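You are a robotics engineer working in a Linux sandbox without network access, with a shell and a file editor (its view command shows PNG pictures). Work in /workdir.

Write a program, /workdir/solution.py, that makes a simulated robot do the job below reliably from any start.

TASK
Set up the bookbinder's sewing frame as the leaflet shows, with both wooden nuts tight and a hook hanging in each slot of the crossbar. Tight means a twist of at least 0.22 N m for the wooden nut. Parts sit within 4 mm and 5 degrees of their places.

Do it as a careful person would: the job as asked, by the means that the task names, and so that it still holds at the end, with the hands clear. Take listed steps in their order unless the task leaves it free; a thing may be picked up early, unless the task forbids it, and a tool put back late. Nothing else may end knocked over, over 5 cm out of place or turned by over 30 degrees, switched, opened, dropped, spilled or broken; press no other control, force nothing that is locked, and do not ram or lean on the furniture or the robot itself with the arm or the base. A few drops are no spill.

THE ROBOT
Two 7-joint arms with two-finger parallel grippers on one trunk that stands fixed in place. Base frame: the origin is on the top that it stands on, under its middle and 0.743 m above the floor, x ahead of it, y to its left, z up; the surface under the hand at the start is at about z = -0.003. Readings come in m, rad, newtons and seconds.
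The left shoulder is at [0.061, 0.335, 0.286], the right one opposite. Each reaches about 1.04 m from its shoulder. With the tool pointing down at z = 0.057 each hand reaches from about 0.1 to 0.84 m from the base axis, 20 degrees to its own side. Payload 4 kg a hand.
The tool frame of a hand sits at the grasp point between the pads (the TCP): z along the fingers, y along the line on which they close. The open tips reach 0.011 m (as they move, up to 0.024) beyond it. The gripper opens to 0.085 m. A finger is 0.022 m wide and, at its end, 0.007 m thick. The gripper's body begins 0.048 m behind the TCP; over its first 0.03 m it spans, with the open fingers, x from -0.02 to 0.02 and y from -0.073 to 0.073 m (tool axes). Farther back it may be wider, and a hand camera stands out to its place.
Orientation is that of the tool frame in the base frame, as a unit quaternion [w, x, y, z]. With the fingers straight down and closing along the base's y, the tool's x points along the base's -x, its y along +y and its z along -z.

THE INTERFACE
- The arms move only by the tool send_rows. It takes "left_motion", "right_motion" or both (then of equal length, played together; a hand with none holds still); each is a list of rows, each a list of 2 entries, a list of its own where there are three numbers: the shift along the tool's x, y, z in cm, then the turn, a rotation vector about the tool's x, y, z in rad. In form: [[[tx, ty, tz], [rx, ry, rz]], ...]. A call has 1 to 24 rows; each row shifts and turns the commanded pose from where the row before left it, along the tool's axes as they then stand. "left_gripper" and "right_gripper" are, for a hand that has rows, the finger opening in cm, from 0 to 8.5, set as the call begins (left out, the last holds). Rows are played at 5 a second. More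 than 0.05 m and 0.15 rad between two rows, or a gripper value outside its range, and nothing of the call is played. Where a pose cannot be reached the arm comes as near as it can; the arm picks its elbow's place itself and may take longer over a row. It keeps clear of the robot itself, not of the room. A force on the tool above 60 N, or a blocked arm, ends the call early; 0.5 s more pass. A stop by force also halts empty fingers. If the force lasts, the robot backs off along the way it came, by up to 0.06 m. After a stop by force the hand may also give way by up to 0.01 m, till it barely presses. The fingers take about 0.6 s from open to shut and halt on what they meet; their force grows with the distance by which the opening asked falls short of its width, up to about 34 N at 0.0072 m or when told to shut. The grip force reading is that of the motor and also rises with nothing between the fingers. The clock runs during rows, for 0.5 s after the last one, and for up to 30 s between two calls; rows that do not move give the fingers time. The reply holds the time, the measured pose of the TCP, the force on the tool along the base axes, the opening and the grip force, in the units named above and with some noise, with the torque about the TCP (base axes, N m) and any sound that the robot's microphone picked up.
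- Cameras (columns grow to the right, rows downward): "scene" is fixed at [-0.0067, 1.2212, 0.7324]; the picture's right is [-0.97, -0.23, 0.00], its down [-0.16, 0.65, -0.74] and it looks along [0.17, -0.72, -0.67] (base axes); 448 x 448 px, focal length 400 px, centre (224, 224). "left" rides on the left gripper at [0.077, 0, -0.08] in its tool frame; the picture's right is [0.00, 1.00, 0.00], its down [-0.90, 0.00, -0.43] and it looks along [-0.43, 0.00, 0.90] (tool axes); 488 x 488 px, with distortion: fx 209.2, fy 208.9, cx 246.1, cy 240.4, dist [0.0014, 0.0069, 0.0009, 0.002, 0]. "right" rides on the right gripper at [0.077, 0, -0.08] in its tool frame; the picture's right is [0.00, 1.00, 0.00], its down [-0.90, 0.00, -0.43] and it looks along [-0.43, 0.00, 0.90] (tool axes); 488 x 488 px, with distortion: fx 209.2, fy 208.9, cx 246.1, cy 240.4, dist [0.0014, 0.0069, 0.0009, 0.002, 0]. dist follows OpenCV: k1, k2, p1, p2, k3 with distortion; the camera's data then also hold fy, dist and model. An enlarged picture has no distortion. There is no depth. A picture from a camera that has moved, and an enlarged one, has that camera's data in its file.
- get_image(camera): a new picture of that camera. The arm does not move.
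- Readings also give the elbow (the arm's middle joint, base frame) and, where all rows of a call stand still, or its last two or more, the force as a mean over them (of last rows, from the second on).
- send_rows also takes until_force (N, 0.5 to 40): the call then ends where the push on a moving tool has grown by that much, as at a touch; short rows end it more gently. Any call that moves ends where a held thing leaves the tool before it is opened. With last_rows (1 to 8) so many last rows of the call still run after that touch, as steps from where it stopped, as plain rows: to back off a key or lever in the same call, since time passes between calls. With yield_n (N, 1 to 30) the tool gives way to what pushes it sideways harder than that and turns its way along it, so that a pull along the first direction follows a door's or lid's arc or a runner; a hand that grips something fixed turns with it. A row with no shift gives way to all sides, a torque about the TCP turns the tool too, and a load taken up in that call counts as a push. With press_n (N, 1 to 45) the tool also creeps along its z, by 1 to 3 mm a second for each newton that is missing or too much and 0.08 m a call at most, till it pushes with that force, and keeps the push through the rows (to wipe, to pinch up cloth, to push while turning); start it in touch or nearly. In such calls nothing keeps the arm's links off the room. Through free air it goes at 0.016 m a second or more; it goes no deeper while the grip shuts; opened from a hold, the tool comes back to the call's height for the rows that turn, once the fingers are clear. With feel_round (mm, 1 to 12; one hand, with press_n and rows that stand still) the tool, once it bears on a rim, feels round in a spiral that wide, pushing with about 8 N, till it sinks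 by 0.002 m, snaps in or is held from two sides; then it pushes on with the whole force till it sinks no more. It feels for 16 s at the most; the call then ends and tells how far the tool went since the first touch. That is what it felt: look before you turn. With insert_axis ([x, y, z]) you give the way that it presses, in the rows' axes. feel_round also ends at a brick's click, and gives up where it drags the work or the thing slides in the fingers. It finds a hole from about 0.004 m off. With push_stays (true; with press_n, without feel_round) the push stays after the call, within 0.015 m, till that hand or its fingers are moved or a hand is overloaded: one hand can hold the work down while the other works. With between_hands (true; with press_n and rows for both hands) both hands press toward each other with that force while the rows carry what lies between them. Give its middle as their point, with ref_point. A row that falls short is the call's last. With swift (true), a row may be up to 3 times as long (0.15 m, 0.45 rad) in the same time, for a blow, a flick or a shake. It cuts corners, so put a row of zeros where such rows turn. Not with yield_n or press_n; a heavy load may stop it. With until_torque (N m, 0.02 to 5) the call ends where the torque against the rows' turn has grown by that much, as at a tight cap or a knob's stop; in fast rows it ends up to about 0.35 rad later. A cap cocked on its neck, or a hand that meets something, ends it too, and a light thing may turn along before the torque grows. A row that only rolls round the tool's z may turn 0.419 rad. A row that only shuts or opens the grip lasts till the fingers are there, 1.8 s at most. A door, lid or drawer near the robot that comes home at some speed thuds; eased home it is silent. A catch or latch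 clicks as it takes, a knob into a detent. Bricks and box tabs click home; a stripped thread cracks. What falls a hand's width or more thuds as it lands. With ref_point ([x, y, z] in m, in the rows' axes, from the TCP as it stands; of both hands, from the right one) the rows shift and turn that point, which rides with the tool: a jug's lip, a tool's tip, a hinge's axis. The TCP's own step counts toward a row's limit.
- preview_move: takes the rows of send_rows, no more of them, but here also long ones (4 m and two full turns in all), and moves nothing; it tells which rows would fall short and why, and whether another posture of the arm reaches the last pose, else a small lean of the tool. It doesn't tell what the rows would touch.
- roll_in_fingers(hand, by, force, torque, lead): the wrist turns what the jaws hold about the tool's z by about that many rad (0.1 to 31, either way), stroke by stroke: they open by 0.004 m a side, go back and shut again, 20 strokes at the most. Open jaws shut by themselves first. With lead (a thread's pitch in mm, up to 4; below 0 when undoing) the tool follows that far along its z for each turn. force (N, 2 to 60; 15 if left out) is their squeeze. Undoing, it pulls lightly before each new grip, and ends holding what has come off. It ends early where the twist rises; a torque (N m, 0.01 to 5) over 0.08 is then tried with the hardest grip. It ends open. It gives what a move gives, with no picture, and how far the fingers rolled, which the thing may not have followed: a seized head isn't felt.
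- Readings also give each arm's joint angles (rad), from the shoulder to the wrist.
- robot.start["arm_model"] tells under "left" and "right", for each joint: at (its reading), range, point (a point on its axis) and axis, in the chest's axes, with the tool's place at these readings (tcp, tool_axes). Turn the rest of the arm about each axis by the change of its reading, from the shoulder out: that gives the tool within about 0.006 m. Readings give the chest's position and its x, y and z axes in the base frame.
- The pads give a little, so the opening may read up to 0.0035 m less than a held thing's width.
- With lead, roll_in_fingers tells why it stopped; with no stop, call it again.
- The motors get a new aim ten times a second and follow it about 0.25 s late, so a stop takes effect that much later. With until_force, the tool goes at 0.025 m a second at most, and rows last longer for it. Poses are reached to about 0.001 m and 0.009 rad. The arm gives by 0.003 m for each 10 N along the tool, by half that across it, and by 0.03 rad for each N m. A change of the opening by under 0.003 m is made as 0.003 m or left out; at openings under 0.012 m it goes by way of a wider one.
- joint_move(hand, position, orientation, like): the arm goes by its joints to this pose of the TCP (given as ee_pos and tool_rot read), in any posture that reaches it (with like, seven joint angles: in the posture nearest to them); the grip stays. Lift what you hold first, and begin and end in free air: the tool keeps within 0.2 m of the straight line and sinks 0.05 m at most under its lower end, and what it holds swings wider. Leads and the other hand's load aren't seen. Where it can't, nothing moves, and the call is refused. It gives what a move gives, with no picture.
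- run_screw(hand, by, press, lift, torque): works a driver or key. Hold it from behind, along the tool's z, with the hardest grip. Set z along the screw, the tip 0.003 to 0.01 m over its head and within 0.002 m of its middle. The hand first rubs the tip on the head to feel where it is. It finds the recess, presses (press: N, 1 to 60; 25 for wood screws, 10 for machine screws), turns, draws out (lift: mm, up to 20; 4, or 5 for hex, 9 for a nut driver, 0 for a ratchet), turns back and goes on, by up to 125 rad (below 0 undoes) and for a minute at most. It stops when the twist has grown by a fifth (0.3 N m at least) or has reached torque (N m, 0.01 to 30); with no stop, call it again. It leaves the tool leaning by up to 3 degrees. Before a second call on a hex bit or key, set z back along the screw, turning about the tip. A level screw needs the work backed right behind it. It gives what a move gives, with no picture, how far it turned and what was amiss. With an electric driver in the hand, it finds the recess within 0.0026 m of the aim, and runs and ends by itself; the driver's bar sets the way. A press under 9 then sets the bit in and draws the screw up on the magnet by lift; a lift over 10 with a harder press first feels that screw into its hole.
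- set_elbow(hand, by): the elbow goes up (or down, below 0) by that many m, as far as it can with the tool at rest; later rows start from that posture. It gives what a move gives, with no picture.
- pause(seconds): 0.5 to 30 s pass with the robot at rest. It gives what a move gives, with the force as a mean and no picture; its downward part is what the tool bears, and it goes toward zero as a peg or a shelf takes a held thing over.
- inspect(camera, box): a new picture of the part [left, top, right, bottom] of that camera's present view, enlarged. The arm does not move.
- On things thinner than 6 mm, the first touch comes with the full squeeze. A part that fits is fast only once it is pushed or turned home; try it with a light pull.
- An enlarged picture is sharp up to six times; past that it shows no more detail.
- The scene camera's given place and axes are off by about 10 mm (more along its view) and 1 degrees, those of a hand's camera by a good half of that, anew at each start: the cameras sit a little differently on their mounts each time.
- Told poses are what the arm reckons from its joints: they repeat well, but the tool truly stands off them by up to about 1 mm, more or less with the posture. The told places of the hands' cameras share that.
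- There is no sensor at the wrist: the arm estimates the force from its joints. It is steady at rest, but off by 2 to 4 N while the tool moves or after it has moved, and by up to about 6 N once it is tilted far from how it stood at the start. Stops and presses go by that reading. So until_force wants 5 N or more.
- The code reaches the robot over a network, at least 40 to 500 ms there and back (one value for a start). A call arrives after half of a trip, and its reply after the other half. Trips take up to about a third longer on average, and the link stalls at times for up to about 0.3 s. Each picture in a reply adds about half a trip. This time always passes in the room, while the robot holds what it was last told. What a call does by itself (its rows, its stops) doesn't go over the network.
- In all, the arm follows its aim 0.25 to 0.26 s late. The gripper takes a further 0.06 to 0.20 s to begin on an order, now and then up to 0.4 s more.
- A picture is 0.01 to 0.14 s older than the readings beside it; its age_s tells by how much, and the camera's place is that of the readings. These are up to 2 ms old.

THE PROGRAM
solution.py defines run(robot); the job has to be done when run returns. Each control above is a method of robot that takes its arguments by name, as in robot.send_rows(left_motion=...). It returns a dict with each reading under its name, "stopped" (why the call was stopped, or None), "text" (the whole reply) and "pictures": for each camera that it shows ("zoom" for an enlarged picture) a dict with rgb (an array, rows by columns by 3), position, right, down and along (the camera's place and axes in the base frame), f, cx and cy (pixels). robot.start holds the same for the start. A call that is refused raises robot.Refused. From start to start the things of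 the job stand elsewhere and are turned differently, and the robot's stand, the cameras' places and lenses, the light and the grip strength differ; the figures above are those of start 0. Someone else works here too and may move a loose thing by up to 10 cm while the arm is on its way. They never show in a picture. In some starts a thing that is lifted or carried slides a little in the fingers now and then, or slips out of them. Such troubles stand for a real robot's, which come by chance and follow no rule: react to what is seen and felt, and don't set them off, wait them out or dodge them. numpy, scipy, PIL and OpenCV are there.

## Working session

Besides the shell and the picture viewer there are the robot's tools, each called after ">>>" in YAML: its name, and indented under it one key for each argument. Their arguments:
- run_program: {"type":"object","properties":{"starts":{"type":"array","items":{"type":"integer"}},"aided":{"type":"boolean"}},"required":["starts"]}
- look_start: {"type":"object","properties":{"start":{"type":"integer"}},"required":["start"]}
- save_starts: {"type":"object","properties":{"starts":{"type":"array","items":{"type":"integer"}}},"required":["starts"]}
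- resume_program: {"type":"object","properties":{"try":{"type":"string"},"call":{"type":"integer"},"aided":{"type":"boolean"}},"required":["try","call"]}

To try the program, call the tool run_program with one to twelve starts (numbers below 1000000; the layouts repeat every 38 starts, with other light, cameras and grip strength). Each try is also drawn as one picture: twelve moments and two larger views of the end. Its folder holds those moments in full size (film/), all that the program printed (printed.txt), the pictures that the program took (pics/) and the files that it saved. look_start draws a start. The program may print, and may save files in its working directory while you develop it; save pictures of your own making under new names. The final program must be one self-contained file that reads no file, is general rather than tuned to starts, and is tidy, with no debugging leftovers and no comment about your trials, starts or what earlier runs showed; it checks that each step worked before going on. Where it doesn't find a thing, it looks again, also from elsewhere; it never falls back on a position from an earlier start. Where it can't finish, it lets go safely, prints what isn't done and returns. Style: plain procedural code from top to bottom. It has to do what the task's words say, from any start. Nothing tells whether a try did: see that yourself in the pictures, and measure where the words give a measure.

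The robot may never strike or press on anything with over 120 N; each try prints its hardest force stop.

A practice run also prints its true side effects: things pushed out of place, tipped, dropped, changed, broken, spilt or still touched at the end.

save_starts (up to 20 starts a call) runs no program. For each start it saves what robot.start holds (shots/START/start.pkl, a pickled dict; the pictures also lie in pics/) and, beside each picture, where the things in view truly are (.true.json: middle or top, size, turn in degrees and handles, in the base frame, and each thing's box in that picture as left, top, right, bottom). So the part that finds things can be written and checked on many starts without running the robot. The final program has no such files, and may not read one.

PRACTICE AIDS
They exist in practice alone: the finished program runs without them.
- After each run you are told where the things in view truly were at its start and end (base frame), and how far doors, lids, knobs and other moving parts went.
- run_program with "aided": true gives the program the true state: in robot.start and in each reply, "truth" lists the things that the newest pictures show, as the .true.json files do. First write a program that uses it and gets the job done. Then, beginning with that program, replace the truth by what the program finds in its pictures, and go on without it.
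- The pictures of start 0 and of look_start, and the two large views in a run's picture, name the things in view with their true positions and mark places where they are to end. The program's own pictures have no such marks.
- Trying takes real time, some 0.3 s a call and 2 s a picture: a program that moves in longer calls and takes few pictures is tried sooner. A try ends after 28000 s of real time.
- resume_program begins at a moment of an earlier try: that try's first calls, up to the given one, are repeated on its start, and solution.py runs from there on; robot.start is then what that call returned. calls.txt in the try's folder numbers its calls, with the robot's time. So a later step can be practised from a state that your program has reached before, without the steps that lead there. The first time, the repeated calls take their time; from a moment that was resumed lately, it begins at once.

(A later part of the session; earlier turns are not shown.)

View /tmp/a.png

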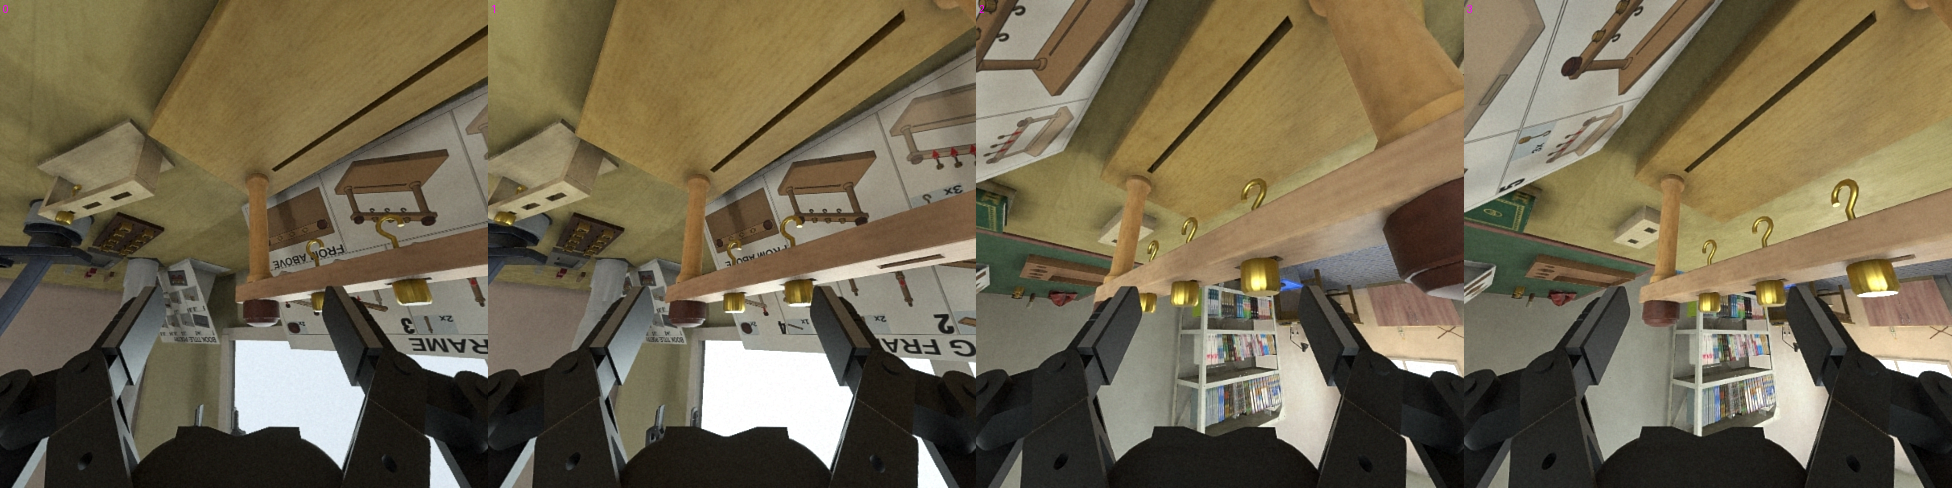

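```bash
cd /workdir; wc -l src/*.py; cat src/a_base.py
```

```text
  319 src/a_base.py
  256 src/b_see.py
  185 src/c_parts.py
  301 src/d_find.py
  164 src/e_plan.py
  493 src/f_do.py
 1718 total
"""Sets up the bookbinder's sewing frame: uprights, crossbar, nuts, hooks.

The hand cameras are calibrated and the table is mapped first. Each part is then found, measured
from close by, picked up, measured again in the hand, lowered onto its seat by feel and checked.
Lengths are in m and angles in rad; a pose is a 4 x 4 matrix, in the base frame unless said otherwise.
"""
from types import SimpleNamespace

import cv2
import numpy as np
from numpy.linalg import inv, norm
from scipy.ndimage import correlate1d, gaussian_filter1d, maximum_filter1d
from scipy.optimize import least_squares
from scipy.spatial import ConvexHull, cKDTree
from scipy.spatial.transform import Rotation

SIDE = {"left": 1, "right": -1}
OTHER = {"left": "right", "right": "left"}
SHOULDER = {hand: np.array([0.06, 0.33 * side, 0.2858]) for hand, side in SIDE.items()}
UPPER_ARM, FOREARM, WRIST = 0.4208, 0.3144, 0.3095
JOINT_LOW = np.array([-3.05, -2.19, -3.05, 0.2, -3.05, 0.1, -3.05])
JOINT_HIGH = np.array([1.7, 2.19, 3.05, 2.53, 3.05, 2.04, 3.05])
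WIDE_OPEN = 0.085
SPARE = 0.016  # how much wider than a part the fingers come down on it
PAD = 0.01  # from the finger tips back to where they hold a part
HOVER = 0.07
SURVEY_HEIGHT = 0.42
VOXEL, CELL = 0.01, 0.002
STILL = [[0, 0, 0], [0, 0, 0]]

job = SimpleNamespace()


class Trouble(Exception):
    """A step did not go as it should."""


# ---------------------------------------------------------------- poses

def shift(x=0.0, y=0.0, z=0.0):
    offset = np.stack(np.broadcast_arrays(x, y, z), -1)
    pose = np.zeros(offset.shape[:-1] + (4, 4)) + np.eye(4)
    pose[..., :3, 3] = offset
    return pose


def turn(axis, angle):
    i, j = {"x": (1, 2), "y": (2, 0), "z": (0, 1)}[axis]
    pose = np.zeros(np.shape(angle) + (4, 4)) + np.eye(4)
    pose[..., i, i] = pose[..., j, j] = np.cos(angle)
    pose[..., j, i], pose[..., i, j] = np.sin(angle), -np.sin(angle)
    return pose


def motion(step):
    """The pose that shifts by step[:3] and turns by the rotation vector step[3:6]."""
    pose = shift(*step[:3])
    pose[:3, :3] = Rotation.from_rotvec(step[3:6]).as_matrix()
    return pose


def rotation_vector(pose):
    return Rotation.from_matrix(pose[..., :3, :3]).as_rotvec()


def downward(yaw=0.0, tilt=0.0):
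    """Fingers down, leaning by tilt toward the camera's side."""
    return turn("z", yaw) @ turn("y", np.pi + tilt)


def nearest(poses, pose):
    return norm(poses - pose, axis=(1, 2)).argmin()


def heading(vector):
    return np.arctan2(vector[1], vector[0])


def apply(pose, points):
    return points @ np.swapaxes(pose[..., :3, :3], -1, -2) + pose[..., None, :3, 3]


def unit(vectors):
    return vectors / (norm(vectors, axis=-1, keepdims=True) + 1e-12)


def grid(*axes):
    return np.stack(np.meshgrid(*axes, indexing="ij"), -1).reshape(-1, len(axes))


# ---------------------------------------------------------------- the arms' shape

def links(hand, joints):
    """Elbow, wrist and tool pose at these joint angles."""
    side = SIDE[hand]
    a = np.moveaxis(joints * [-side, 1, side, 1, side, 1, side], -1, 0)
    elbow = shift(*SHOULDER[hand]) @ turn("z", a[0]) @ turn("y", a[1]) @ shift(z=UPPER_ARM)
    wrist = elbow @ turn("z", a[2]) @ turn("y", a[3]) @ shift(z=FOREARM)
    tool = wrist @ turn("z", a[4]) @ turn("y", a[5]) @ turn("z", a[6] + np.pi) @ shift(z=WRIST)
    return elbow[..., :3, 3], wrist[..., :3, 3], tool


def posture(hand, tool):
    """Joint angles for a tool pose with the elbow up; out of reach gives a straight elbow."""
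    wrist = tool[..., :3, 3] - WRIST * tool[..., :3, 2] - SHOULDER[hand]
    span = norm(wrist, axis=-1)
    azimuth = np.arctan2(wrist[..., 1], wrist[..., 0])
    bend = np.arccos(np.clip((span**2 - UPPER_ARM**2 - FOREARM**2) / (2 * UPPER_ARM * FOREARM), -1, 1))
    lean = np.arccos(wrist[..., 2] / span) - np.arctan2(FOREARM * np.sin(bend), UPPER_ARM + FOREARM * np.cos(bend))
    rest = turn("y", -lean - bend) @ turn("z", -azimuth) @ tool @ turn("z", np.pi)
    joints = np.stack([-azimuth, lean, 0 * lean, bend, np.arctan2(rest[..., 1, 2], rest[..., 0, 2]),
                       np.arccos(np.clip(rest[..., 2, 2], -1, 1)), np.arctan2(rest[..., 2, 1], -rest[..., 2, 0])], -1)
    side = SIDE[hand]
    return joints * [side, 1, 1, 1, side, 1, side]


def station(hand, azimuth, radius, height, roll, tilt=0.0):
    """A tool pose in polar terms about the arm's base; azimuth and roll count toward the arm's own side."""
    side = SIDE[hand]
    return (shift(*SHOULDER[hand][:2]) @ turn("z", side * azimuth) @ shift(radius, 0, height)
            @ downward(np.pi + side * roll, tilt))


def polar(hand, tool):
    x, y = tool[:2, 3] - SHOULDER[hand][:2]
    return SIDE[hand] * np.arctan2(y, x), np.hypot(x, y)


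def tip_length(opening):
    """How far the finger tips reach beyond the TCP."""
    return np.interp(opening, [0, 0.04, 0.06, WIDE_OPEN], [0.024, 0.0225, 0.019, 0.011])


def finger_balls(opening):
    """Balls (x, y, z, radius) that fill the fingers and the palm, in the tool frame."""
    half, tip = opening / 2, tip_length(opening)
    finger = np.array([[0, half + 0.005, tip - 0.009, 0.011], [0, half + 0.008, tip - 0.026, 0.014],
                       [0, half + 0.012, tip - 0.047, 0.019], [0, 0.038 + 0.3 * half, -0.06, 0.022],
                       [0, 0.033, -0.082, 0.027]])
    return np.vstack([finger, finger * [1, -1, 1, 1], [0, 0, -0.077, 0.029]])


CAMERA = shift(0.077, 0, -0.08)
HAND_BALLS = np.array([[0.083, 0, -0.092, 0.026], [0.05, 0, -0.105, 0.026], [-0.046, 0, -0.105, 0.028],
                       [0.058, 0.025, -0.155, 0.028], [0.058, -0.025, -0.155, 0.028], [0, 0, -0.11, 0.042],
                       [0, 0, -0.16, 0.046], [0, 0, -0.21, 0.046], [0, 0, -0.26, 0.046], [0, 0, -0.31, 0.058]])
TRUNK_BALLS = np.array([[*SHOULDER[hand][:2], z, 0.05] for hand in SIDE for z in (0.03, 0.08, 0.13, 0.18, 0.23)]
                       + [[*SHOULDER[hand], 0.065] for hand in SIDE]
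                       + [[0, 0, 0.02, 0.055], [0.05, 0, 0.1, 0.035], [-0.05, 0, 0.1, 0.035]]
                       + [[0, 0, z, 0.035] for z in np.arange(0.1, 1.0, 0.05)])


def moved(pose, balls):
    centres = apply(pose, balls[:, :3])
    return np.concatenate([centres, np.broadcast_to(balls[:, 3:], centres.shape[:-1] + (1,))], -1)


def arm_balls(hand, joints, opening, load=np.zeros((0, 4))):
    """Balls that fill the hand, its load (given in the tool frame) and the arm."""
    elbow, wrist, tool = links(hand, joints)
    centres = np.stack([SHOULDER[hand] + (elbow - SHOULDER[hand]) * t for t in (0.4, 0.6, 0.8, 1.0)]
                       + [elbow + (wrist - elbow) * t for t in (0.25, 0.5, 0.75)], -2)
    arm = np.concatenate([centres, np.full(centres.shape[:-1] + (1,), 0.055)], -1)
    return np.concatenate([moved(tool, np.vstack([finger_balls(opening), HAND_BALLS, load])), arm], -2)


# ---------------------------------------------------------------- moving

def joints_now(hand):
    return np.array(job.reading[hand + "_joint angles"])


def tool_now(hand):
    w, x, y, z = job.reading[hand + "_tool_rot"]
    return motion([*job.reading[hand + "_ee_pos"], *Rotation.from_quat([x, y, z, w]).as_rotvec()])


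def opening_now(hand):
    return float(np.clip(job.reading[hand + "_grip_width"], 0, WIDE_OPEN))


def note_move(hand, reading):
    """Takes in the reply to a move and checks that a held part is still there; tells whether the move ended early."""
    job.reading, part = reading, job.held[hand]
    if reading["stopped"]:
        job.aim[hand] = tool_now(hand)
    if part:
        part.pose = tool_now(hand) @ part.in_hand
        if opening_now(hand) < part.width / 2:
            lose(part)
            raise Trouble(f"the {part.kind} slipped out of the fingers")
    return bool(reading["stopped"])


def play(hand, rows, **options):
    return note_move(hand, job.robot.send_rows(**{hand + "_motion": rows}, **options))


def follow(hand, poses, **options):
    """Moves the tool through these poses, a row each; tells whether it was stopped on the way."""
    steps = inv([job.aim[hand], *poses[:-1]]) @ poses
    rows = np.stack([100 * steps[:, :3, 3], rotation_vector(steps)], 1).tolist()
    job.aim[hand] = poses[-1]
    return any(play(hand, rows[k:k + 24], **options) for k in range(0, len(rows), 24))


def slide(hand, goal, step=0.025, **options):
    """Moves the tool straight to goal; tells whether it was stopped on the way."""
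    start = job.aim[hand]
    way, spin = goal[:3, 3] - start[:3, 3], rotation_vector(inv(start) @ goal)
    shares = np.linspace(0, 1, int(max(norm(way) / step, norm(spin) / 0.12)) + 2)[1:]
    return follow(hand, [shift(*way * share) @ start @ motion([0, 0, 0, *spin * share]) for share in shares], **options)


def set_grip(hand, opening):
    play(hand, [STILL], **{hand + "_gripper": 100 * min(opening, WIDE_OPEN)})


def dead_end(hand, joints, why):
    """Notes a posture that the arm could not get to, so that later plans shun it."""
    job.dead_ends[hand].append(joints)
    return Trouble(f"the {hand} arm {why}")


def swing(hand, joints, splits=3):
    """Moves by the joints into this posture; a move that the arm refuses is made in halves."""
    goal = links(hand, joints)[2]
    x, y, z, w = Rotation.from_matrix(goal[:3, :3]).as_quat()
    try:
        reading = job.robot.joint_move(hand=hand, position=goal[:3, 3].tolist(), orientation=[w, x, y, z], like=joints.tolist())
    except job.robot.Refused as refusal:
        if not splits:
            raise dead_end(hand, joints, f"refused a move: {refusal}")
        for part_way in (posture(hand, job.aim[hand]) + joints) / 2, joints:
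            swing(hand, part_way, splits - 1)
        return
    job.aim[hand] = goal
    if note_move(hand, reading):
        raise dead_end(hand, joints_now(hand), f"was stopped: {reading['stopped']}")


def crowding(hand, joints, opening, margin, load=np.zeros((0, 4)), skip=(), both_arms=True):
    """A cost for coming within margin of anything, near a joint's limit or near a dead end; infinite at a touch."""
    slack = np.minimum(joints - JOINT_LOW, JOINT_HIGH - joints)
    cost = np.where(slack.min(-1) > 0, (np.maximum(1 - slack / 0.25, 0) ** 2).sum(-1), np.inf)
    cost += sum(20 * np.exp(-4 * ((joints - shunned) ** 2).sum(-1)) for shunned in job.dead_ends[hand])
    possible = np.isfinite(cost)
    balls = arm_balls(hand, joints[possible], opening, load)
    centres, radii = balls[..., :3], balls[..., 3]
    others = [TRUNK_BALLS] + [part_balls(part) for part in job.parts if not any(part is other for other in skip)]
    if both_arms:
        others.append(arm_balls(OTHER[hand], joints_now(OTHER[hand]), opening_now(OTHER[hand])))
    distance = job.obstacles.query(centres, distance_upper_bound=margin + 0.06)[0] + VOXEL / 2
    for group in others:
        for radius in np.unique(group[:, 3]):
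            tree = cKDTree(group[group[:, 3] == radius, :3])
            distance = np.minimum(distance, tree.query(centres, distance_upper_bound=margin + 0.13)[0] - radius)
    walls = -(centres[..., :2] @ job.room[:, :2].T + job.room[:, 2]).max(-1) - radii
    fittings = np.maximum(walls - 0.09 * (centres[..., 2] > 0.22), walls / 9)  # a window frame may stand out from a wall
    gaps = np.min([distance - radii, walls, fittings, centres[..., 2] - job.table + 0.004 - radii], 0)
    cost[possible] += np.where(gaps.min(-1) > -0.004, (np.maximum(1 - gaps / margin, 0) ** 3).sum(-1), np.inf)
    return cost


def find_way(hand, goal):
    """Postures to pass on the way to goal, at most two, and the goal's own; None if no way is free."""
    def exits(tool):
        azimuth, radius = polar(hand, tool)
        outward = turn("z", SIDE[hand] * azimuth)[:3, 0]
        steps = [outward * (r - radius) + [0, 0, z - tool[2, 3]]
                 for r in (radius, 0.28, 0.42, 0.55) for z in (tool[2, 3], tool[2, 3] + 0.07, 0.33, 0.42, 0.5)]
        return posture(hand, shift(*np.transpose(steps + [-0.12 * tool[:3, 2]])) @ tool)

    def leg_cost(first, last):
        first, last = np.broadcast_arrays(first, last)
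        path = first[..., None, :] + (last - first)[..., None, :] * np.linspace(0.04, 1, 25)[:, None]
        length = norm(np.diff(links(hand, path)[2][..., :3, 3], axis=-2), axis=-1).sum(-1)
        crowd = crowding(hand, path, opening_now(hand), 0.09, load_balls(hand), skip=[job.held[hand]]).mean(-1)
        return np.where(np.abs(last - first).max(-1) < 1e-6, 0, 0.2 + length + 8 * crowd * (length + 0.05))

    starts, ends = exits(job.aim[hand]), exits(goal)
    cost = leg_cost(starts[0], starts)[:, None] + leg_cost(ends, ends[0])
    for start, row in zip(starts, cost):
        row[np.isfinite(row)] += leg_cost(start, ends[np.isfinite(row)])
    i, j = np.unravel_index(cost.argmin(), cost.shape)
    return [starts[0], starts[i], ends[j], ends[0]] if np.isfinite(cost[i, j]) else None


def travel(hand, goal):
    job.parked[hand] = False
    way = find_way(hand, goal)
    if way is None:
        raise dead_end(hand, posture(hand, goal), "finds no free way")
    for first, last in zip(way, way[1:]):
        change = np.abs(last - first)
        if change.max() > 1e-6:
            for joints in np.linspace(first, last, 2 + int(change[:6].max() / 1.1))[1:]:
                swing(hand, joints)


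def park(hand):
    """Takes the arm high up and as far to its own side as the room allows."""
    if job.parked[hand]:
        return
    options = grid(np.arange(-0.3, 1.7, 0.15), [0.3, 0.45])
    poses = station(hand, *options.T, SURVEY_HEIGHT, np.clip(-joints_now(hand)[6], -2.4, 2.4))
    cost = crowding(hand, posture(hand, poses), opening_now(hand), 0.09) - options @ [1, 1]
    if norm(poses[cost.argmin(), :3, 3] - job.aim[hand][:3, 3]) > 0.1:
        travel(hand, poses[cost.argmin()])
    job.parked[hand] = True


def load_balls(hand):
    part = job.held[hand]
    return np.zeros((0, 4)) if part is None else moved(part.in_hand @ inv(part.pose), part_balls(part))


def hand_with(part):
    return next((hand for hand in SIDE if job.held[hand] is part), None)
```

```bash
cd /workdir; cat src/f_do.py | head -420
```

```text
# ---------------------------------------------------------------- looking closely

CLOSE_UPS = {"upright": [[0, 0, 0.185, 0.04], [0, 0, 0.02, 0.04]], "crossbar": [[0, 0, 0.02, 0.09]],
             "nut": [[0, 0, 0.012, 0.04]], "hook": [[0, 0, -0.015, 0.05]]}
CLOSE_REACHES = (0.008, 0.006, 0.004, 0.002, 0.001)
LEAST_SUPPORT = {"bed": 0.5, "upright": 0.5, "crossbar": 0.5, "nut": 0.5, "hook": 0.58}


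def close_ups(part):
    return moved(part.pose, np.array(CLOSE_UPS[part.kind]) * job.scale)


def blindness(tools, balls):
    """How often a part comes between one of these balls and the camera, at each of these tool poses."""
    eyes = (tools @ CAMERA)[:, :3, 3]
    return sum(hides(part.kind, part.pose, ball[:3], eyes, 0.012) for part in job.parts for ball in np.array(balls))


def look_twice(hand, tool, balls):
    """Goes beside a tool pose and then to it; returns pictures of balls and of the held part from both places."""
    part, pictures = job.held[hand], []
    sides = tool @ shift(y=np.array([-0.07, 0.07]))
    cost = crowding(hand, posture(hand, sides), opening_now(hand), 0.06, load_balls(hand), [part]) + blindness(sides, balls)
    cost[np.abs(posture(hand, sides) - posture(hand, tool)).max(1) > 1] = np.inf
    for move, pose in (travel, sides[cost.argmin()] if np.isfinite(cost.min()) else tool), (slide, tool):
        move(hand, pose)
        pictures += look(hand, np.vstack([close_ups(part), balls]) if part else balls)
    return pictures


def look_from(views, costs, balls):
    """Pictures of balls from one of the cheapest of these tool poses, not always the same; none if none is free."""
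    costs, options = costs + 3 * blindness(views, balls) + job.random.random(len(views)), []
    for hand in SIDE:
        total = costs + crowding(hand, posture(hand, views), WIDE_OPEN, 0.06, both_arms=False)
        options.append((total.min() + 0.5 * job.parked[hand], hand, views[total.argmin()]))
    cost, hand, view = min(options, key=lambda option: option[0])
    if np.isinf(cost):
        return []
    park(OTHER[hand])
    return look_twice(hand, view, balls)


def look_at(part, balls):
    """Pictures of balls from over a part."""
    tools, costs = grasps(part.kind, part.pose)
    distances = np.array([[0.09], [0.13], [0.19]])
    views = drawn_back(tools, part.kind, part.pose, distances).reshape(-1, 4, 4)
    return look_from(views, (costs + 2 * np.abs(tilt_of(tools)) + 20 * distances).ravel(), balls)


def look_at_bow(hook):
    """Pictures of a hanging hook from so low that its bow shows under the crossbar."""
    yaws, tilts, distances = grid((np.arange(4) + 0.5) * np.pi / 2, [-0.3, -0.5, -0.7], [0.17, 0.2]).T
    eyes = hook.pose @ turn("z", yaws) @ shift(-distances, 0, 0.18 * distances)
    return look_from(eyes @ downward(0, tilts) @ inv(CAMERA), 10 * distances, close_ups(hook))


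def measure_spin(part, pictures, name, span):
    """Finds how a round part is turned about its axis, by edges that look alike every span."""
    place, poses = part.pose[:3, 3], part.pose @ turn("z", -span / 2) @ turns(round(span / 0.26), span)
    best_fit(part, poses, pictures, [0.0007, 0.0007, 0, 0, 0, 0, 0.12, 0], (0.003, 0.002, 0.001, 0.0005), [name])
    part.pose[:3, 3] = place


def measure_bow(part, pictures, size=240, thickness=16, play=6):
    """Finds how a hook is turned about its shank: its brass wire has to cover what is yellower than the background."""
    poses, scores, pixel = part.pose @ turns(360), np.zeros(360), WIRE_THICKNESS * job.scale / thickness
    wires = apply(poses, WIRE * job.scale)
    middle, span = wires.mean((0, 1)), (np.arange(size) - size / 2) * pixel
    for picture in [picture for picture in pictures if picture.focal[0] > 1.4 * pictures[0].focal[0]]:
        eye = picture.pose[:3, 3]
        sight = middle - eye
        across = unit(np.cross(part.pose[:3, 2], sight))
        axes = np.stack([across, np.cross(unit(sight), across)])
        pixels = project(picture, middle + span[:, None] * axes[0] + span[:, None, None] * axes[1])
        patch = np.uint8(np.clip(80 * (log_colours(picture, pixels) - 2.45), 0, 255))
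        yellower = (np.float32(patch) - cv2.medianBlur(patch, 5 * thickness + 1)) @ [0.5, 0.5, -1]
        contrast = np.float32(np.clip(yellower / 10 - 1, -1, 1) * sample(picture.past_palm, pixels))
        outlines = ((wires - eye) @ axes.T) * (sight @ sight) / ((wires - eye) @ sight)[..., None] / pixel + size / 2 - play
        for k, points in enumerate(outlines):
            mask = cv2.polylines(np.zeros((size - 2 * play,) * 2, np.uint8), [np.int32(16 * points)], False, 255, thickness - 1, cv2.LINE_AA, 4)
            scores[k] += cv2.matchTemplate(contrast, np.float32(mask), cv2.TM_CCORR).max()
    part.pose = poses[gaussian_filter1d(scores, 2, mode="wrap").argmax()]


def measure(part, poses, pictures, leeway, axes=None):
    """Fits a part to close pictures, then its finer edges; returns the support."""
    hung = part.kind == "hook" and all(map(stands, poses)) and not hand_with(part)
    names = [part.kind] + ["shank"] * (part.kind == "hook" and not hung)
    support = best_fit(part, poses, pictures, leeway, CLOSE_REACHES, names, axes)
    if part.kind == "hook" and lies(part.pose) and not hand_with(part):  # its bow may have passed for its knob
        swapped = part.pose @ sized(shift(z=-0.037)) @ turn("x", np.pi)
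        support = best_fit(part, [part.pose, swapped], pictures, leeway, CLOSE_REACHES, names)
    if part.kind == "crossbar":
        fit(part, pictures, np.multiply(leeway, 0.5), (0.002, 0.001), ["crossbar", "chamfers"], axes)
    elif part.kind == "upright" and not part.seat:
        measure_spin(part, pictures, "tenon", np.pi / 2)
    elif hung and not part.seat:
        measure_spin(part, pictures, "rail", np.pi)
    elif part.kind == "hook" and not hung:
        measure_bow(part, pictures)
    return support


def measure_resting(part, pictures, poses=None, rise=0.003):
    """Measures a part that rests on something, starting from each of poses if any; tells whether it is there."""
    before = part.pose
    poses = [before] if poses is None else poses
    lean = 0.12 if len(poses) > 1 else 0.04 * (abs(before[2, 2]) < 0.9999)
    leeway = [0.005, 0.005, rise, lean * (part.kind != "crossbar"), lean, 0.02 if part.seat else 0.1, 0, 0]
    if measure(part, poses, pictures, leeway, shift(*middle_of(part)) @ turn("z", heading(before[:3, 0]))) < LEAST_SUPPORT[part.kind]:
        part.pose = before
        return False
    slant = np.cross(part.pose[:3, 2], [0, 0, np.sign(part.pose[2, 2])])
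    if norm(slant) < (0.03 if part.kind == "crossbar" else 0.12):
        part.pose = motion([*middle_of(part), *slant]) @ shift(*-middle_of(part)) @ part.pose
    return True


def measure_held(hand, pictures):
    """Measures how the part sits in the fingers, where it may have slid and turned; tells whether it was seen."""
    part, tool = job.held[hand], tool_now(hand)
    carried = [SimpleNamespace(**{**vars(p), "pose": tool @ inv(p.tool) @ p.pose, "tool": tool}) for p in pictures]
    pads = tool @ shift(z=tip_length(opening_now(hand)) - PAD) @ turn("y", -tilt_of(tool))
    drops, tilts = grid(np.arange(0, 0.04 if part.kind == "upright" else 0.016, 0.008), [0, -0.08, 0.08, -0.16, 0.16]).T
    poses = shift(z=-drops) @ pads @ turn("y", tilts) @ inv(pads) @ tool @ part.in_hand
    leeway = [0.001 if part.kind == "hook" else 0.003, 0.0005, 0.004, 0.004, 0.03, 0.004, 0, 0]
    seen = measure(part, poses, carried, leeway, pads) >= LEAST_SUPPORT[part.kind]
    if seen:
        part.in_hand = inv(tool) @ part.pose
    part.pose = tool @ part.in_hand
    return seen


def measure_base(base, pictures):
    """Measures the bed or the seated crossbar."""
    before = base.pose
    support = measure(base, [before], pictures, [0.004, 0.004, 0.002, 0, 0, 0.02, 0, 0])
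    after, base.pose = base.pose, before
    if support < LEAST_SUPPORT[base.kind]:
        job.bed_missed = base is job.bed
        raise Trouble(f"the {base.kind} is not where it was")
    relocate(base, after)


def lose(part):
    """Forgets a part, so that it is sought anew around where it last was."""
    job.parts = [other for other in job.parts if other is not part]
    job.held = {hand: None if held is part else held for hand, held in job.held.items()}
    job.lost_at, job.in_vain = middle_of(part)[:2], 0


def confirm(part, pictures):
    """Checks that a part is where it was put, if need be from elsewhere."""
    if not (measure_resting(part, pictures) or measure_resting(part, look_at(part, close_ups(part)))):
        lose(part)
        raise Trouble(f"the {part.kind} is not where it was put")


def check_from(hand, tool, part):
    """Confirms a part from this tool pose; a hook is measured together with its slot."""
    base = part.seat.base if part.seat and part.kind == "hook" else None
    pictures = look_twice(hand, tool, np.vstack([close_ups(each) for each in (part, base) if each]))
    if base:
        measure_base(base, pictures)
    confirm(part, pictures)


def examine(kind):
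    """Looks closely at what may be the missing parts of a kind; tells whether none is missing any more."""
    if len(parts_of(kind)) < COUNT[kind]:
        for part, poses in [(part, poses) for part, poses in suspects(kind) if is_wanted(part)][:4]:
            if is_wanted(part):
                job.doubts.append(part.pose[:3, 3])
                pictures = look_at(part, [[*middle_of(part), 0.12 if kind in SPINE else 0.055]])
                if measure_resting(part, pictures, poses, 0.006) and is_wanted(part):
                    add_part(part)
    return len(parts_of(kind)) == COUNT[kind]


def seek(kind):
    """Maps the table anew to find missing parts, first only around where one was lost."""
    if job.lost_at is None or job.in_vain:
        survey()
    else:
        survey(job.lost_at, 0.38)
    if not examine(kind):
        raise Trouble(f"one {kind} is not to be seen")


# ---------------------------------------------------------------- handling the parts

SEARCH = np.array([[0, 0, 0], [0, 0, 1], [0, 0, -1], [0, 1, 0], [0, -1, 0], [1, 0, 0], [-1, 0, 0]])
YAW_STEP = {"upright": 0.04, "crossbar": 0.012, "nut": 0.0, "hook": 0.12}
TURNING_FREELY, TIGHT, MOST_TWIST = 0.07, 0.26, 0.5  # N m


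def pick_up(part, seat):
    """Goes over a part, measures it, grips it so that it can reach the seat, and lifts it; returns the hand."""
    measured = False
    for _ in range(4):
        cost, hand, grasp = plan_move(part, part.pose, seat)
        if np.isinf(cost):
            raise Trouble(f"no grasp takes the {part.kind} to its place")
        hover = drawn_back(grasp, part.kind, part.pose)
        change = inv(job.aim[hand]) @ hover
        if measured and norm(change[:3, 3]) < 0.025 and norm(rotation_vector(change)) < 0.45:
            break
        park(OTHER[hand])
        measured = measure_resting(part, look_twice(hand, hover, close_ups(part)))
        if not measured:
            job.doubts.append(part.pose[:3, 3])
            lose(part)
            raise Trouble(f"the {part.kind} is not where it was")
    else:
        raise Trouble(f"the {part.kind} keeps moving")
    width, in_hand, middle = grip_width(part.kind, part.pose), inv(grasp) @ part.pose, middle_of(part)
    if abs(in_hand[1, 2]) > 0.7:
        width = SOLIDS[part.kind][-1][1] * job.scale
    part.tried.append(grasp)
    slide(hand, hover, **{hand + "_gripper": 100 * (width + SPARE)})
    if slide(hand, grasp, 0.005, until_force=7) and tool_now(hand)[2, 3] > grasp[2, 3] + 0.003:
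        raise Trouble(f"the fingers met something on their way to the {part.kind}")
    if not measure_resting(part, look(hand, close_ups(part)), rise=0) or norm(middle_of(part) - middle) > 0.004:
        raise Trouble(f"the {part.kind} is not between the fingers")
    set_grip(hand, 0)
    if not -0.005 < opening_now(hand) - width < 0.002:
        set_grip(hand, width + SPARE)
        raise Trouble(f"the fingers missed the {part.kind}")
    job.held[hand], part.in_hand, part.width, part.setbacks = part, in_hand, width, 0
    if slide(hand, shift(z=0.02) @ hover, 0.01):
        raise Trouble(f"lifting the {part.kind} was stopped: {job.reading['stopped']}")
    return hand


def line_up(hand, seat, goal):
    """Measures the held part and its seat, from beside goal and from above it; returns the goal as it then is."""
    part = job.held[hand]
    above = shift(z=seat.entry + 0.05) @ goal @ inv(part.in_hand)
    mouth = [*goal[:2, 3], seat.base.pose[2, 3] if seat.base is job.bed else goal[2, 3], 0.2 if part.kind == "crossbar" else 0.05]
    pictures = look_twice(hand, above, [mouth])
    if not measure_held(hand, pictures) and seat.base:
        raise Trouble(f"the {part.kind} is not to be seen in the fingers")
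    if seat.base:
        measure_base(seat.base, pictures)
    return goals_of(seat)[nearest(goals_of(seat), part.pose)]


def lower(hand, seat, goal):
    """Lowers the held part toward goal, truing its line on the way; returns how far it stops above goal.

    Where it meets the rim, it is lifted again and tried a little to each side.
    """
    part, correction = job.held[hand], np.zeros(2)
    tip = np.array([[0, 0, -seat.entry * (part.kind == "hook")]])
    for height in seat.entry + np.array([0.024, 0.016, 0.009, 0.004]):
        slide(hand, shift(*correction, height) @ goal @ inv(part.in_hand), 0.015)
        correction += (apply(goal, tip) - apply(part.pose, tip))[0, :2]
    for x, y, yaw in SEARCH * [0.0015, 0.0015, YAW_STEP[part.kind]]:
        tool = shift(*correction) @ goal @ shift(x, y) @ turn("z", yaw) @ inv(part.in_hand)
        slide(hand, shift(z=height) @ tool, 0.003)
        slide(hand, shift(z=-0.003) @ tool, 0.003, until_force=6.5)
        short = tool_now(hand)[2, 3] - tool[2, 3]
        if short < seat.proud + 0.003:
            slide(hand, shift(z=short + 0.001) @ tool)
            break
        height = min(short, seat.entry) + 0.005
    return short


def let_go(hand, part):
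    """Opens the fingers, lifts them off the part and checks where it stays."""
    set_grip(hand, part.width + SPARE)
    slide(hand, shift(z=HOVER + max(part_balls(part)[:, 2].max() - job.aim[hand][2, 3], 0)) @ job.aim[hand], 0.015)
    set_grip(hand, WIDE_OPEN)
    check_from(hand, job.aim[hand], part)


def put_down(hand, seat):
    """Carries the held part over its seat, measures both, lowers it home and lets go."""
    part = job.held[hand]
    part.setbacks += 1
    for _ in range(4):
        tools = goals_of(seat) @ inv(part.in_hand)
        costs = carrying_costs(part, seat) + 0.3 * norm(rotation_vector(inv(tools) @ job.aim[hand]), axis=1)
        if np.isinf(costs.min()):
            raise Trouble(f"the {part.kind} cannot reach its place as it is held")
        goal = line_up(hand, seat, goals_of(seat)[costs.argmin()])
        if norm(rotation_vector(inv(goal) @ part.pose)) < 0.15:
            short = lower(hand, seat, goal)
            if short < seat.proud + 0.003:
                break
            slide(hand, shift(z=seat.entry + 0.025 - short) @ job.aim[hand], 0.01)
    else:
        raise Trouble(f"the {part.kind} does not go in")
    part.pose = goals_of(seat)[0] if part.kind == "crossbar" else shift(z=short * (part.kind == "nut")) @ goal
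    job.held[hand], part.seat, part.setbacks = None, seat if seat.base else None, 0
    part.fallen, part.done = part.fallen or lies(goal), bool(part.seat) and part.kind not in FINISH
    let_go(hand, part)


def set_aside(hand):
    spares = sorted(spare_seats(job.held[hand]), key=lambda spare: plan_for(job.held[hand], spare))
    if not spares:
        raise Trouble(f"there is no room to set the {job.held[hand].kind} down")
    put_down(hand, spares[0])


def twist_now(hand):
    return job.reading[hand + "_moment"][2]


def let_nut_go(hand):
    """Opens the fingers at rest; returns the twist that they had held, which is free of the reading's drift."""
    play(hand, [STILL, STILL])
    held = twist_now(hand)
    set_grip(hand, WIDTH["nut"] * job.scale + SPARE)
    job.aim[hand] = tool_now(hand)
    return held - twist_now(hand)


def greatest_twist(hand, poses):
    """Turns the nut on through these poses until it stands a tight twist; returns the twist that it stood."""
    greatest = 0.0
    for k, pose in enumerate(poses):
        if opening_now(hand) > WIDTH["nut"] * job.scale + SPARE / 2:
            idle = twist_now(hand)
            set_grip(hand, 0)
        follow(hand, [pose])
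        if twist_now(hand) - idle > TIGHT or k == len(poses) - 1:
            greatest = max(greatest, let_nut_go(hand))
            if greatest > TIGHT:
                break
    return greatest


def reach_for(part, clockwise=True):
    """Brings open fingers round a seated part; returns the hand and the tool poses of a stroke that turns it."""
    (hand, stroke), before = plan_turning(part), part.pose
    stroke = stroke if clockwise else stroke[::-1]
    park(OTHER[hand])
    check_from(hand, shift(z=HOVER) @ stroke[0], part)
    stroke = shift(*(part.pose - before)[:2, 3]) @ stroke
    park(OTHER[hand])
    travel(hand, shift(z=HOVER) @ stroke[0])
    set_grip(hand, part.width + SPARE)
    if slide(hand, stroke[0], 0.005, until_force=7) and tool_now(hand)[2, 3] > stroke[0, 2, 3] + 0.003:
        raise Trouble(f"the fingers met something on their way to the {part.kind}")
    return hand, stroke


def tighten(nut):
    """Turns a nut down stroke by stroke; once it no longer turns freely, its twist is tried."""
    hand, stroke = reach_for(nut)
    sinking = shift(z=-np.arange(len(stroke)) * TURN_STEP * PITCH / (2 * np.pi)) @ stroke
    nudges = nut.pose @ turn("z", -0.07 * np.arange(1, 12)) @ inv(nut.pose) @ stroke[0]
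    stops = 0
    for _ in range(int(50 / TURN_STEP / len(stroke)) + 3):
        set_grip(hand, 0)
        stops = stops + 1 if follow(hand, sinking[nearest(stroke, job.aim[hand]) + 1:], until_torque=MOST_TWIST) else 0
        resists = let_nut_go(hand) > TURNING_FREELY or stops > 0
        follow(hand, stroke[:nearest(stroke, job.aim[hand]) + 1:2][::-1], swift=True)
        tight = resists and (greatest_twist(hand, nudges) > TIGHT or stops > 2)
        if tight:
            break
    nut.pose = goals_of(nut.seat)[0]
    let_go(hand, nut)
    nut.done = tight and nut.pose[2, 3] < goals_of(nut.seat)[0, 2, 3] + 0.004
    if not nut.done:
        raise Trouble("the nut does not come tight")


def set_true(hook):
    """Looks at a hanging hook from the side, then turns and slides it to the middle of its slot unless it is there."""
    pictures, place = look_at_bow(hook), hook.pose[:3, 3]
    if measure_resting(hook, pictures):
        measure_bow(hook, pictures)
        hook.pose[:3, 3] = place
    offset = inv(goals_of(hook.seat)[0]) @ hook.pose
    angle, hook.setbacks = heading(offset[:3, 0]), hook.setbacks + 1
    hook.done = max(abs(offset[0, 3]) / 0.0005, abs(angle) / 0.01) < 3.5 + hook.setbacks
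    if hook.done:
        return
    hand, stroke = reach_for(hook, clockwise=angle > 0)
    set_grip(hand, 0)
    angles = np.unique(np.minimum(TURN_STEP * np.arange(len(stroke)), abs(angle))) * -np.sign(angle)
    poses = shift(*(goals_of(hook.seat)[0] - hook.pose)[:2, 3]) @ hook.pose @ turn("z", angles)
    if follow(hand, shift(z=0.002) @ poses @ inv(hook.pose) @ stroke[0], until_force=12):
        set_grip(hand, hook.width + SPARE)
        raise Trouble("the hook sticks in its slot")
    slide(hand, shift(z=-0.002) @ job.aim[hand])
    hook.pose = poses[-1]
    let_go(hand, hook)


FINISH = {"nut": tighten, "hook": set_true}


# ---------------------------------------------------------------- the job

def open_seats():
    """The empty seats of the leaflet's next step."""
    bar = next(iter(parts_of("crossbar")), None)
    steps = [("upright", job.bed, shift(POST_X, 0, -TENON)), ("crossbar", job.bed, shift([0], 0, SHOULDER_HEIGHT - TENON)),
             ("nut", bar, shift(POST_X, 0, BAR_HEIGHT)), ("hook", bar, shift(SLOT_X, 0, BAR_HEIGHT))]
    for kind, base, poses in steps:
        taken = [part.seat.pose for part in parts_of(kind) if part.seat]
        seats = [new_seat(kind, base, pose) for pose in sized(poses) if all(norm(pose - other) > 0.02 for other in taken)]
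        if seats:
            return seats
    return []


def next_step():
    """Does the next thing that the job needs; returns False once all is done and checked."""
    if job.bed is None or job.bed_missed:
        job.bed_missed = False
```

```bash
cd /workdir; cat src/f_do.py | tail -n +421
```

```text
        survey()
        find_bed()
        take_stock()
        for kind in COUNT:
            examine(kind)
        return True
    for part in job.parts:
        if part.seat and not part.done:
            FINISH[part.kind](part)
            return True
    seats = open_seats()
    if not seats:
        pictures = look_at(parts_of("crossbar")[0], [])
        for part in parts_of("nut") + parts_of("hook"):
            confirm(part, pictures)
        return False
    loose = [part for part in parts_of(seats[0].kind) if not part.seat]
    held = [part for part in loose if hand_with(part)]
    if held and held[0].setbacks > 2:
        set_aside(hand_with(held[0]))
    elif not held and len(loose) < len(seats):
        seek(seats[0].kind)
    else:
        in_a_seat = [part for part in loose for seat in seats if norm((goals_of(seat)[0] - part.pose)[:3, 3]) < 0.03]
        moves = [(part, seat_for(part, seat)) for part in held or in_a_seat or loose for seat in seats]
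        cost, part, seat = min(((plan_for(*move), *move) for move in moves), key=lambda option: option[0])
        if np.isinf(cost):
            seat = spare_seat(part, seat)
        put_down(hand_with(part) or pick_up(part, seat), seat)
    return True


def back_off():
    """After trouble: takes the hands from the work, upward or along the fingers."""
    for hand in SIDE:
        steps = np.linspace(0, HOVER, 8)
        poses = np.vstack([job.aim[hand] @ shift(z=-steps * (job.held[hand] is None)), shift(z=steps) @ job.aim[hand]])
        cost = crowding(hand, posture(hand, poses), opening_now(hand), 0.04, load_balls(hand), [job.held[hand]])
        slide(hand, poses[cost.argmin() if np.isfinite(cost.min()) else -1], 0.015)
        if job.held[hand] is None:
            set_grip(hand, WIDE_OPEN)


def clear_hands():
    for hand in SIDE:
        if job.held[hand]:
            set_aside(hand)
        park(hand)


def persist(step, most):
    """Repeats a step until it has nothing left to do, backing off after each trouble."""
    troubled = False
    for _ in range(most):
        try:
            if troubled:
                back_off()
            troubled = False
            if not step():
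                return
        except (Trouble, job.robot.Refused) as trouble:
            print("Trouble:", trouble)
            troubled = True


def run(robot):
    begin(robot)
    persist(next_step, 40)
    persist(clear_hands, 3)
    for kind, count in COUNT.items():
        done = sum(part.done for part in parts_of(kind))
        if done < count:
            print(f"Not done: {count - done} of {count} {kind}(s) not fitted")
```

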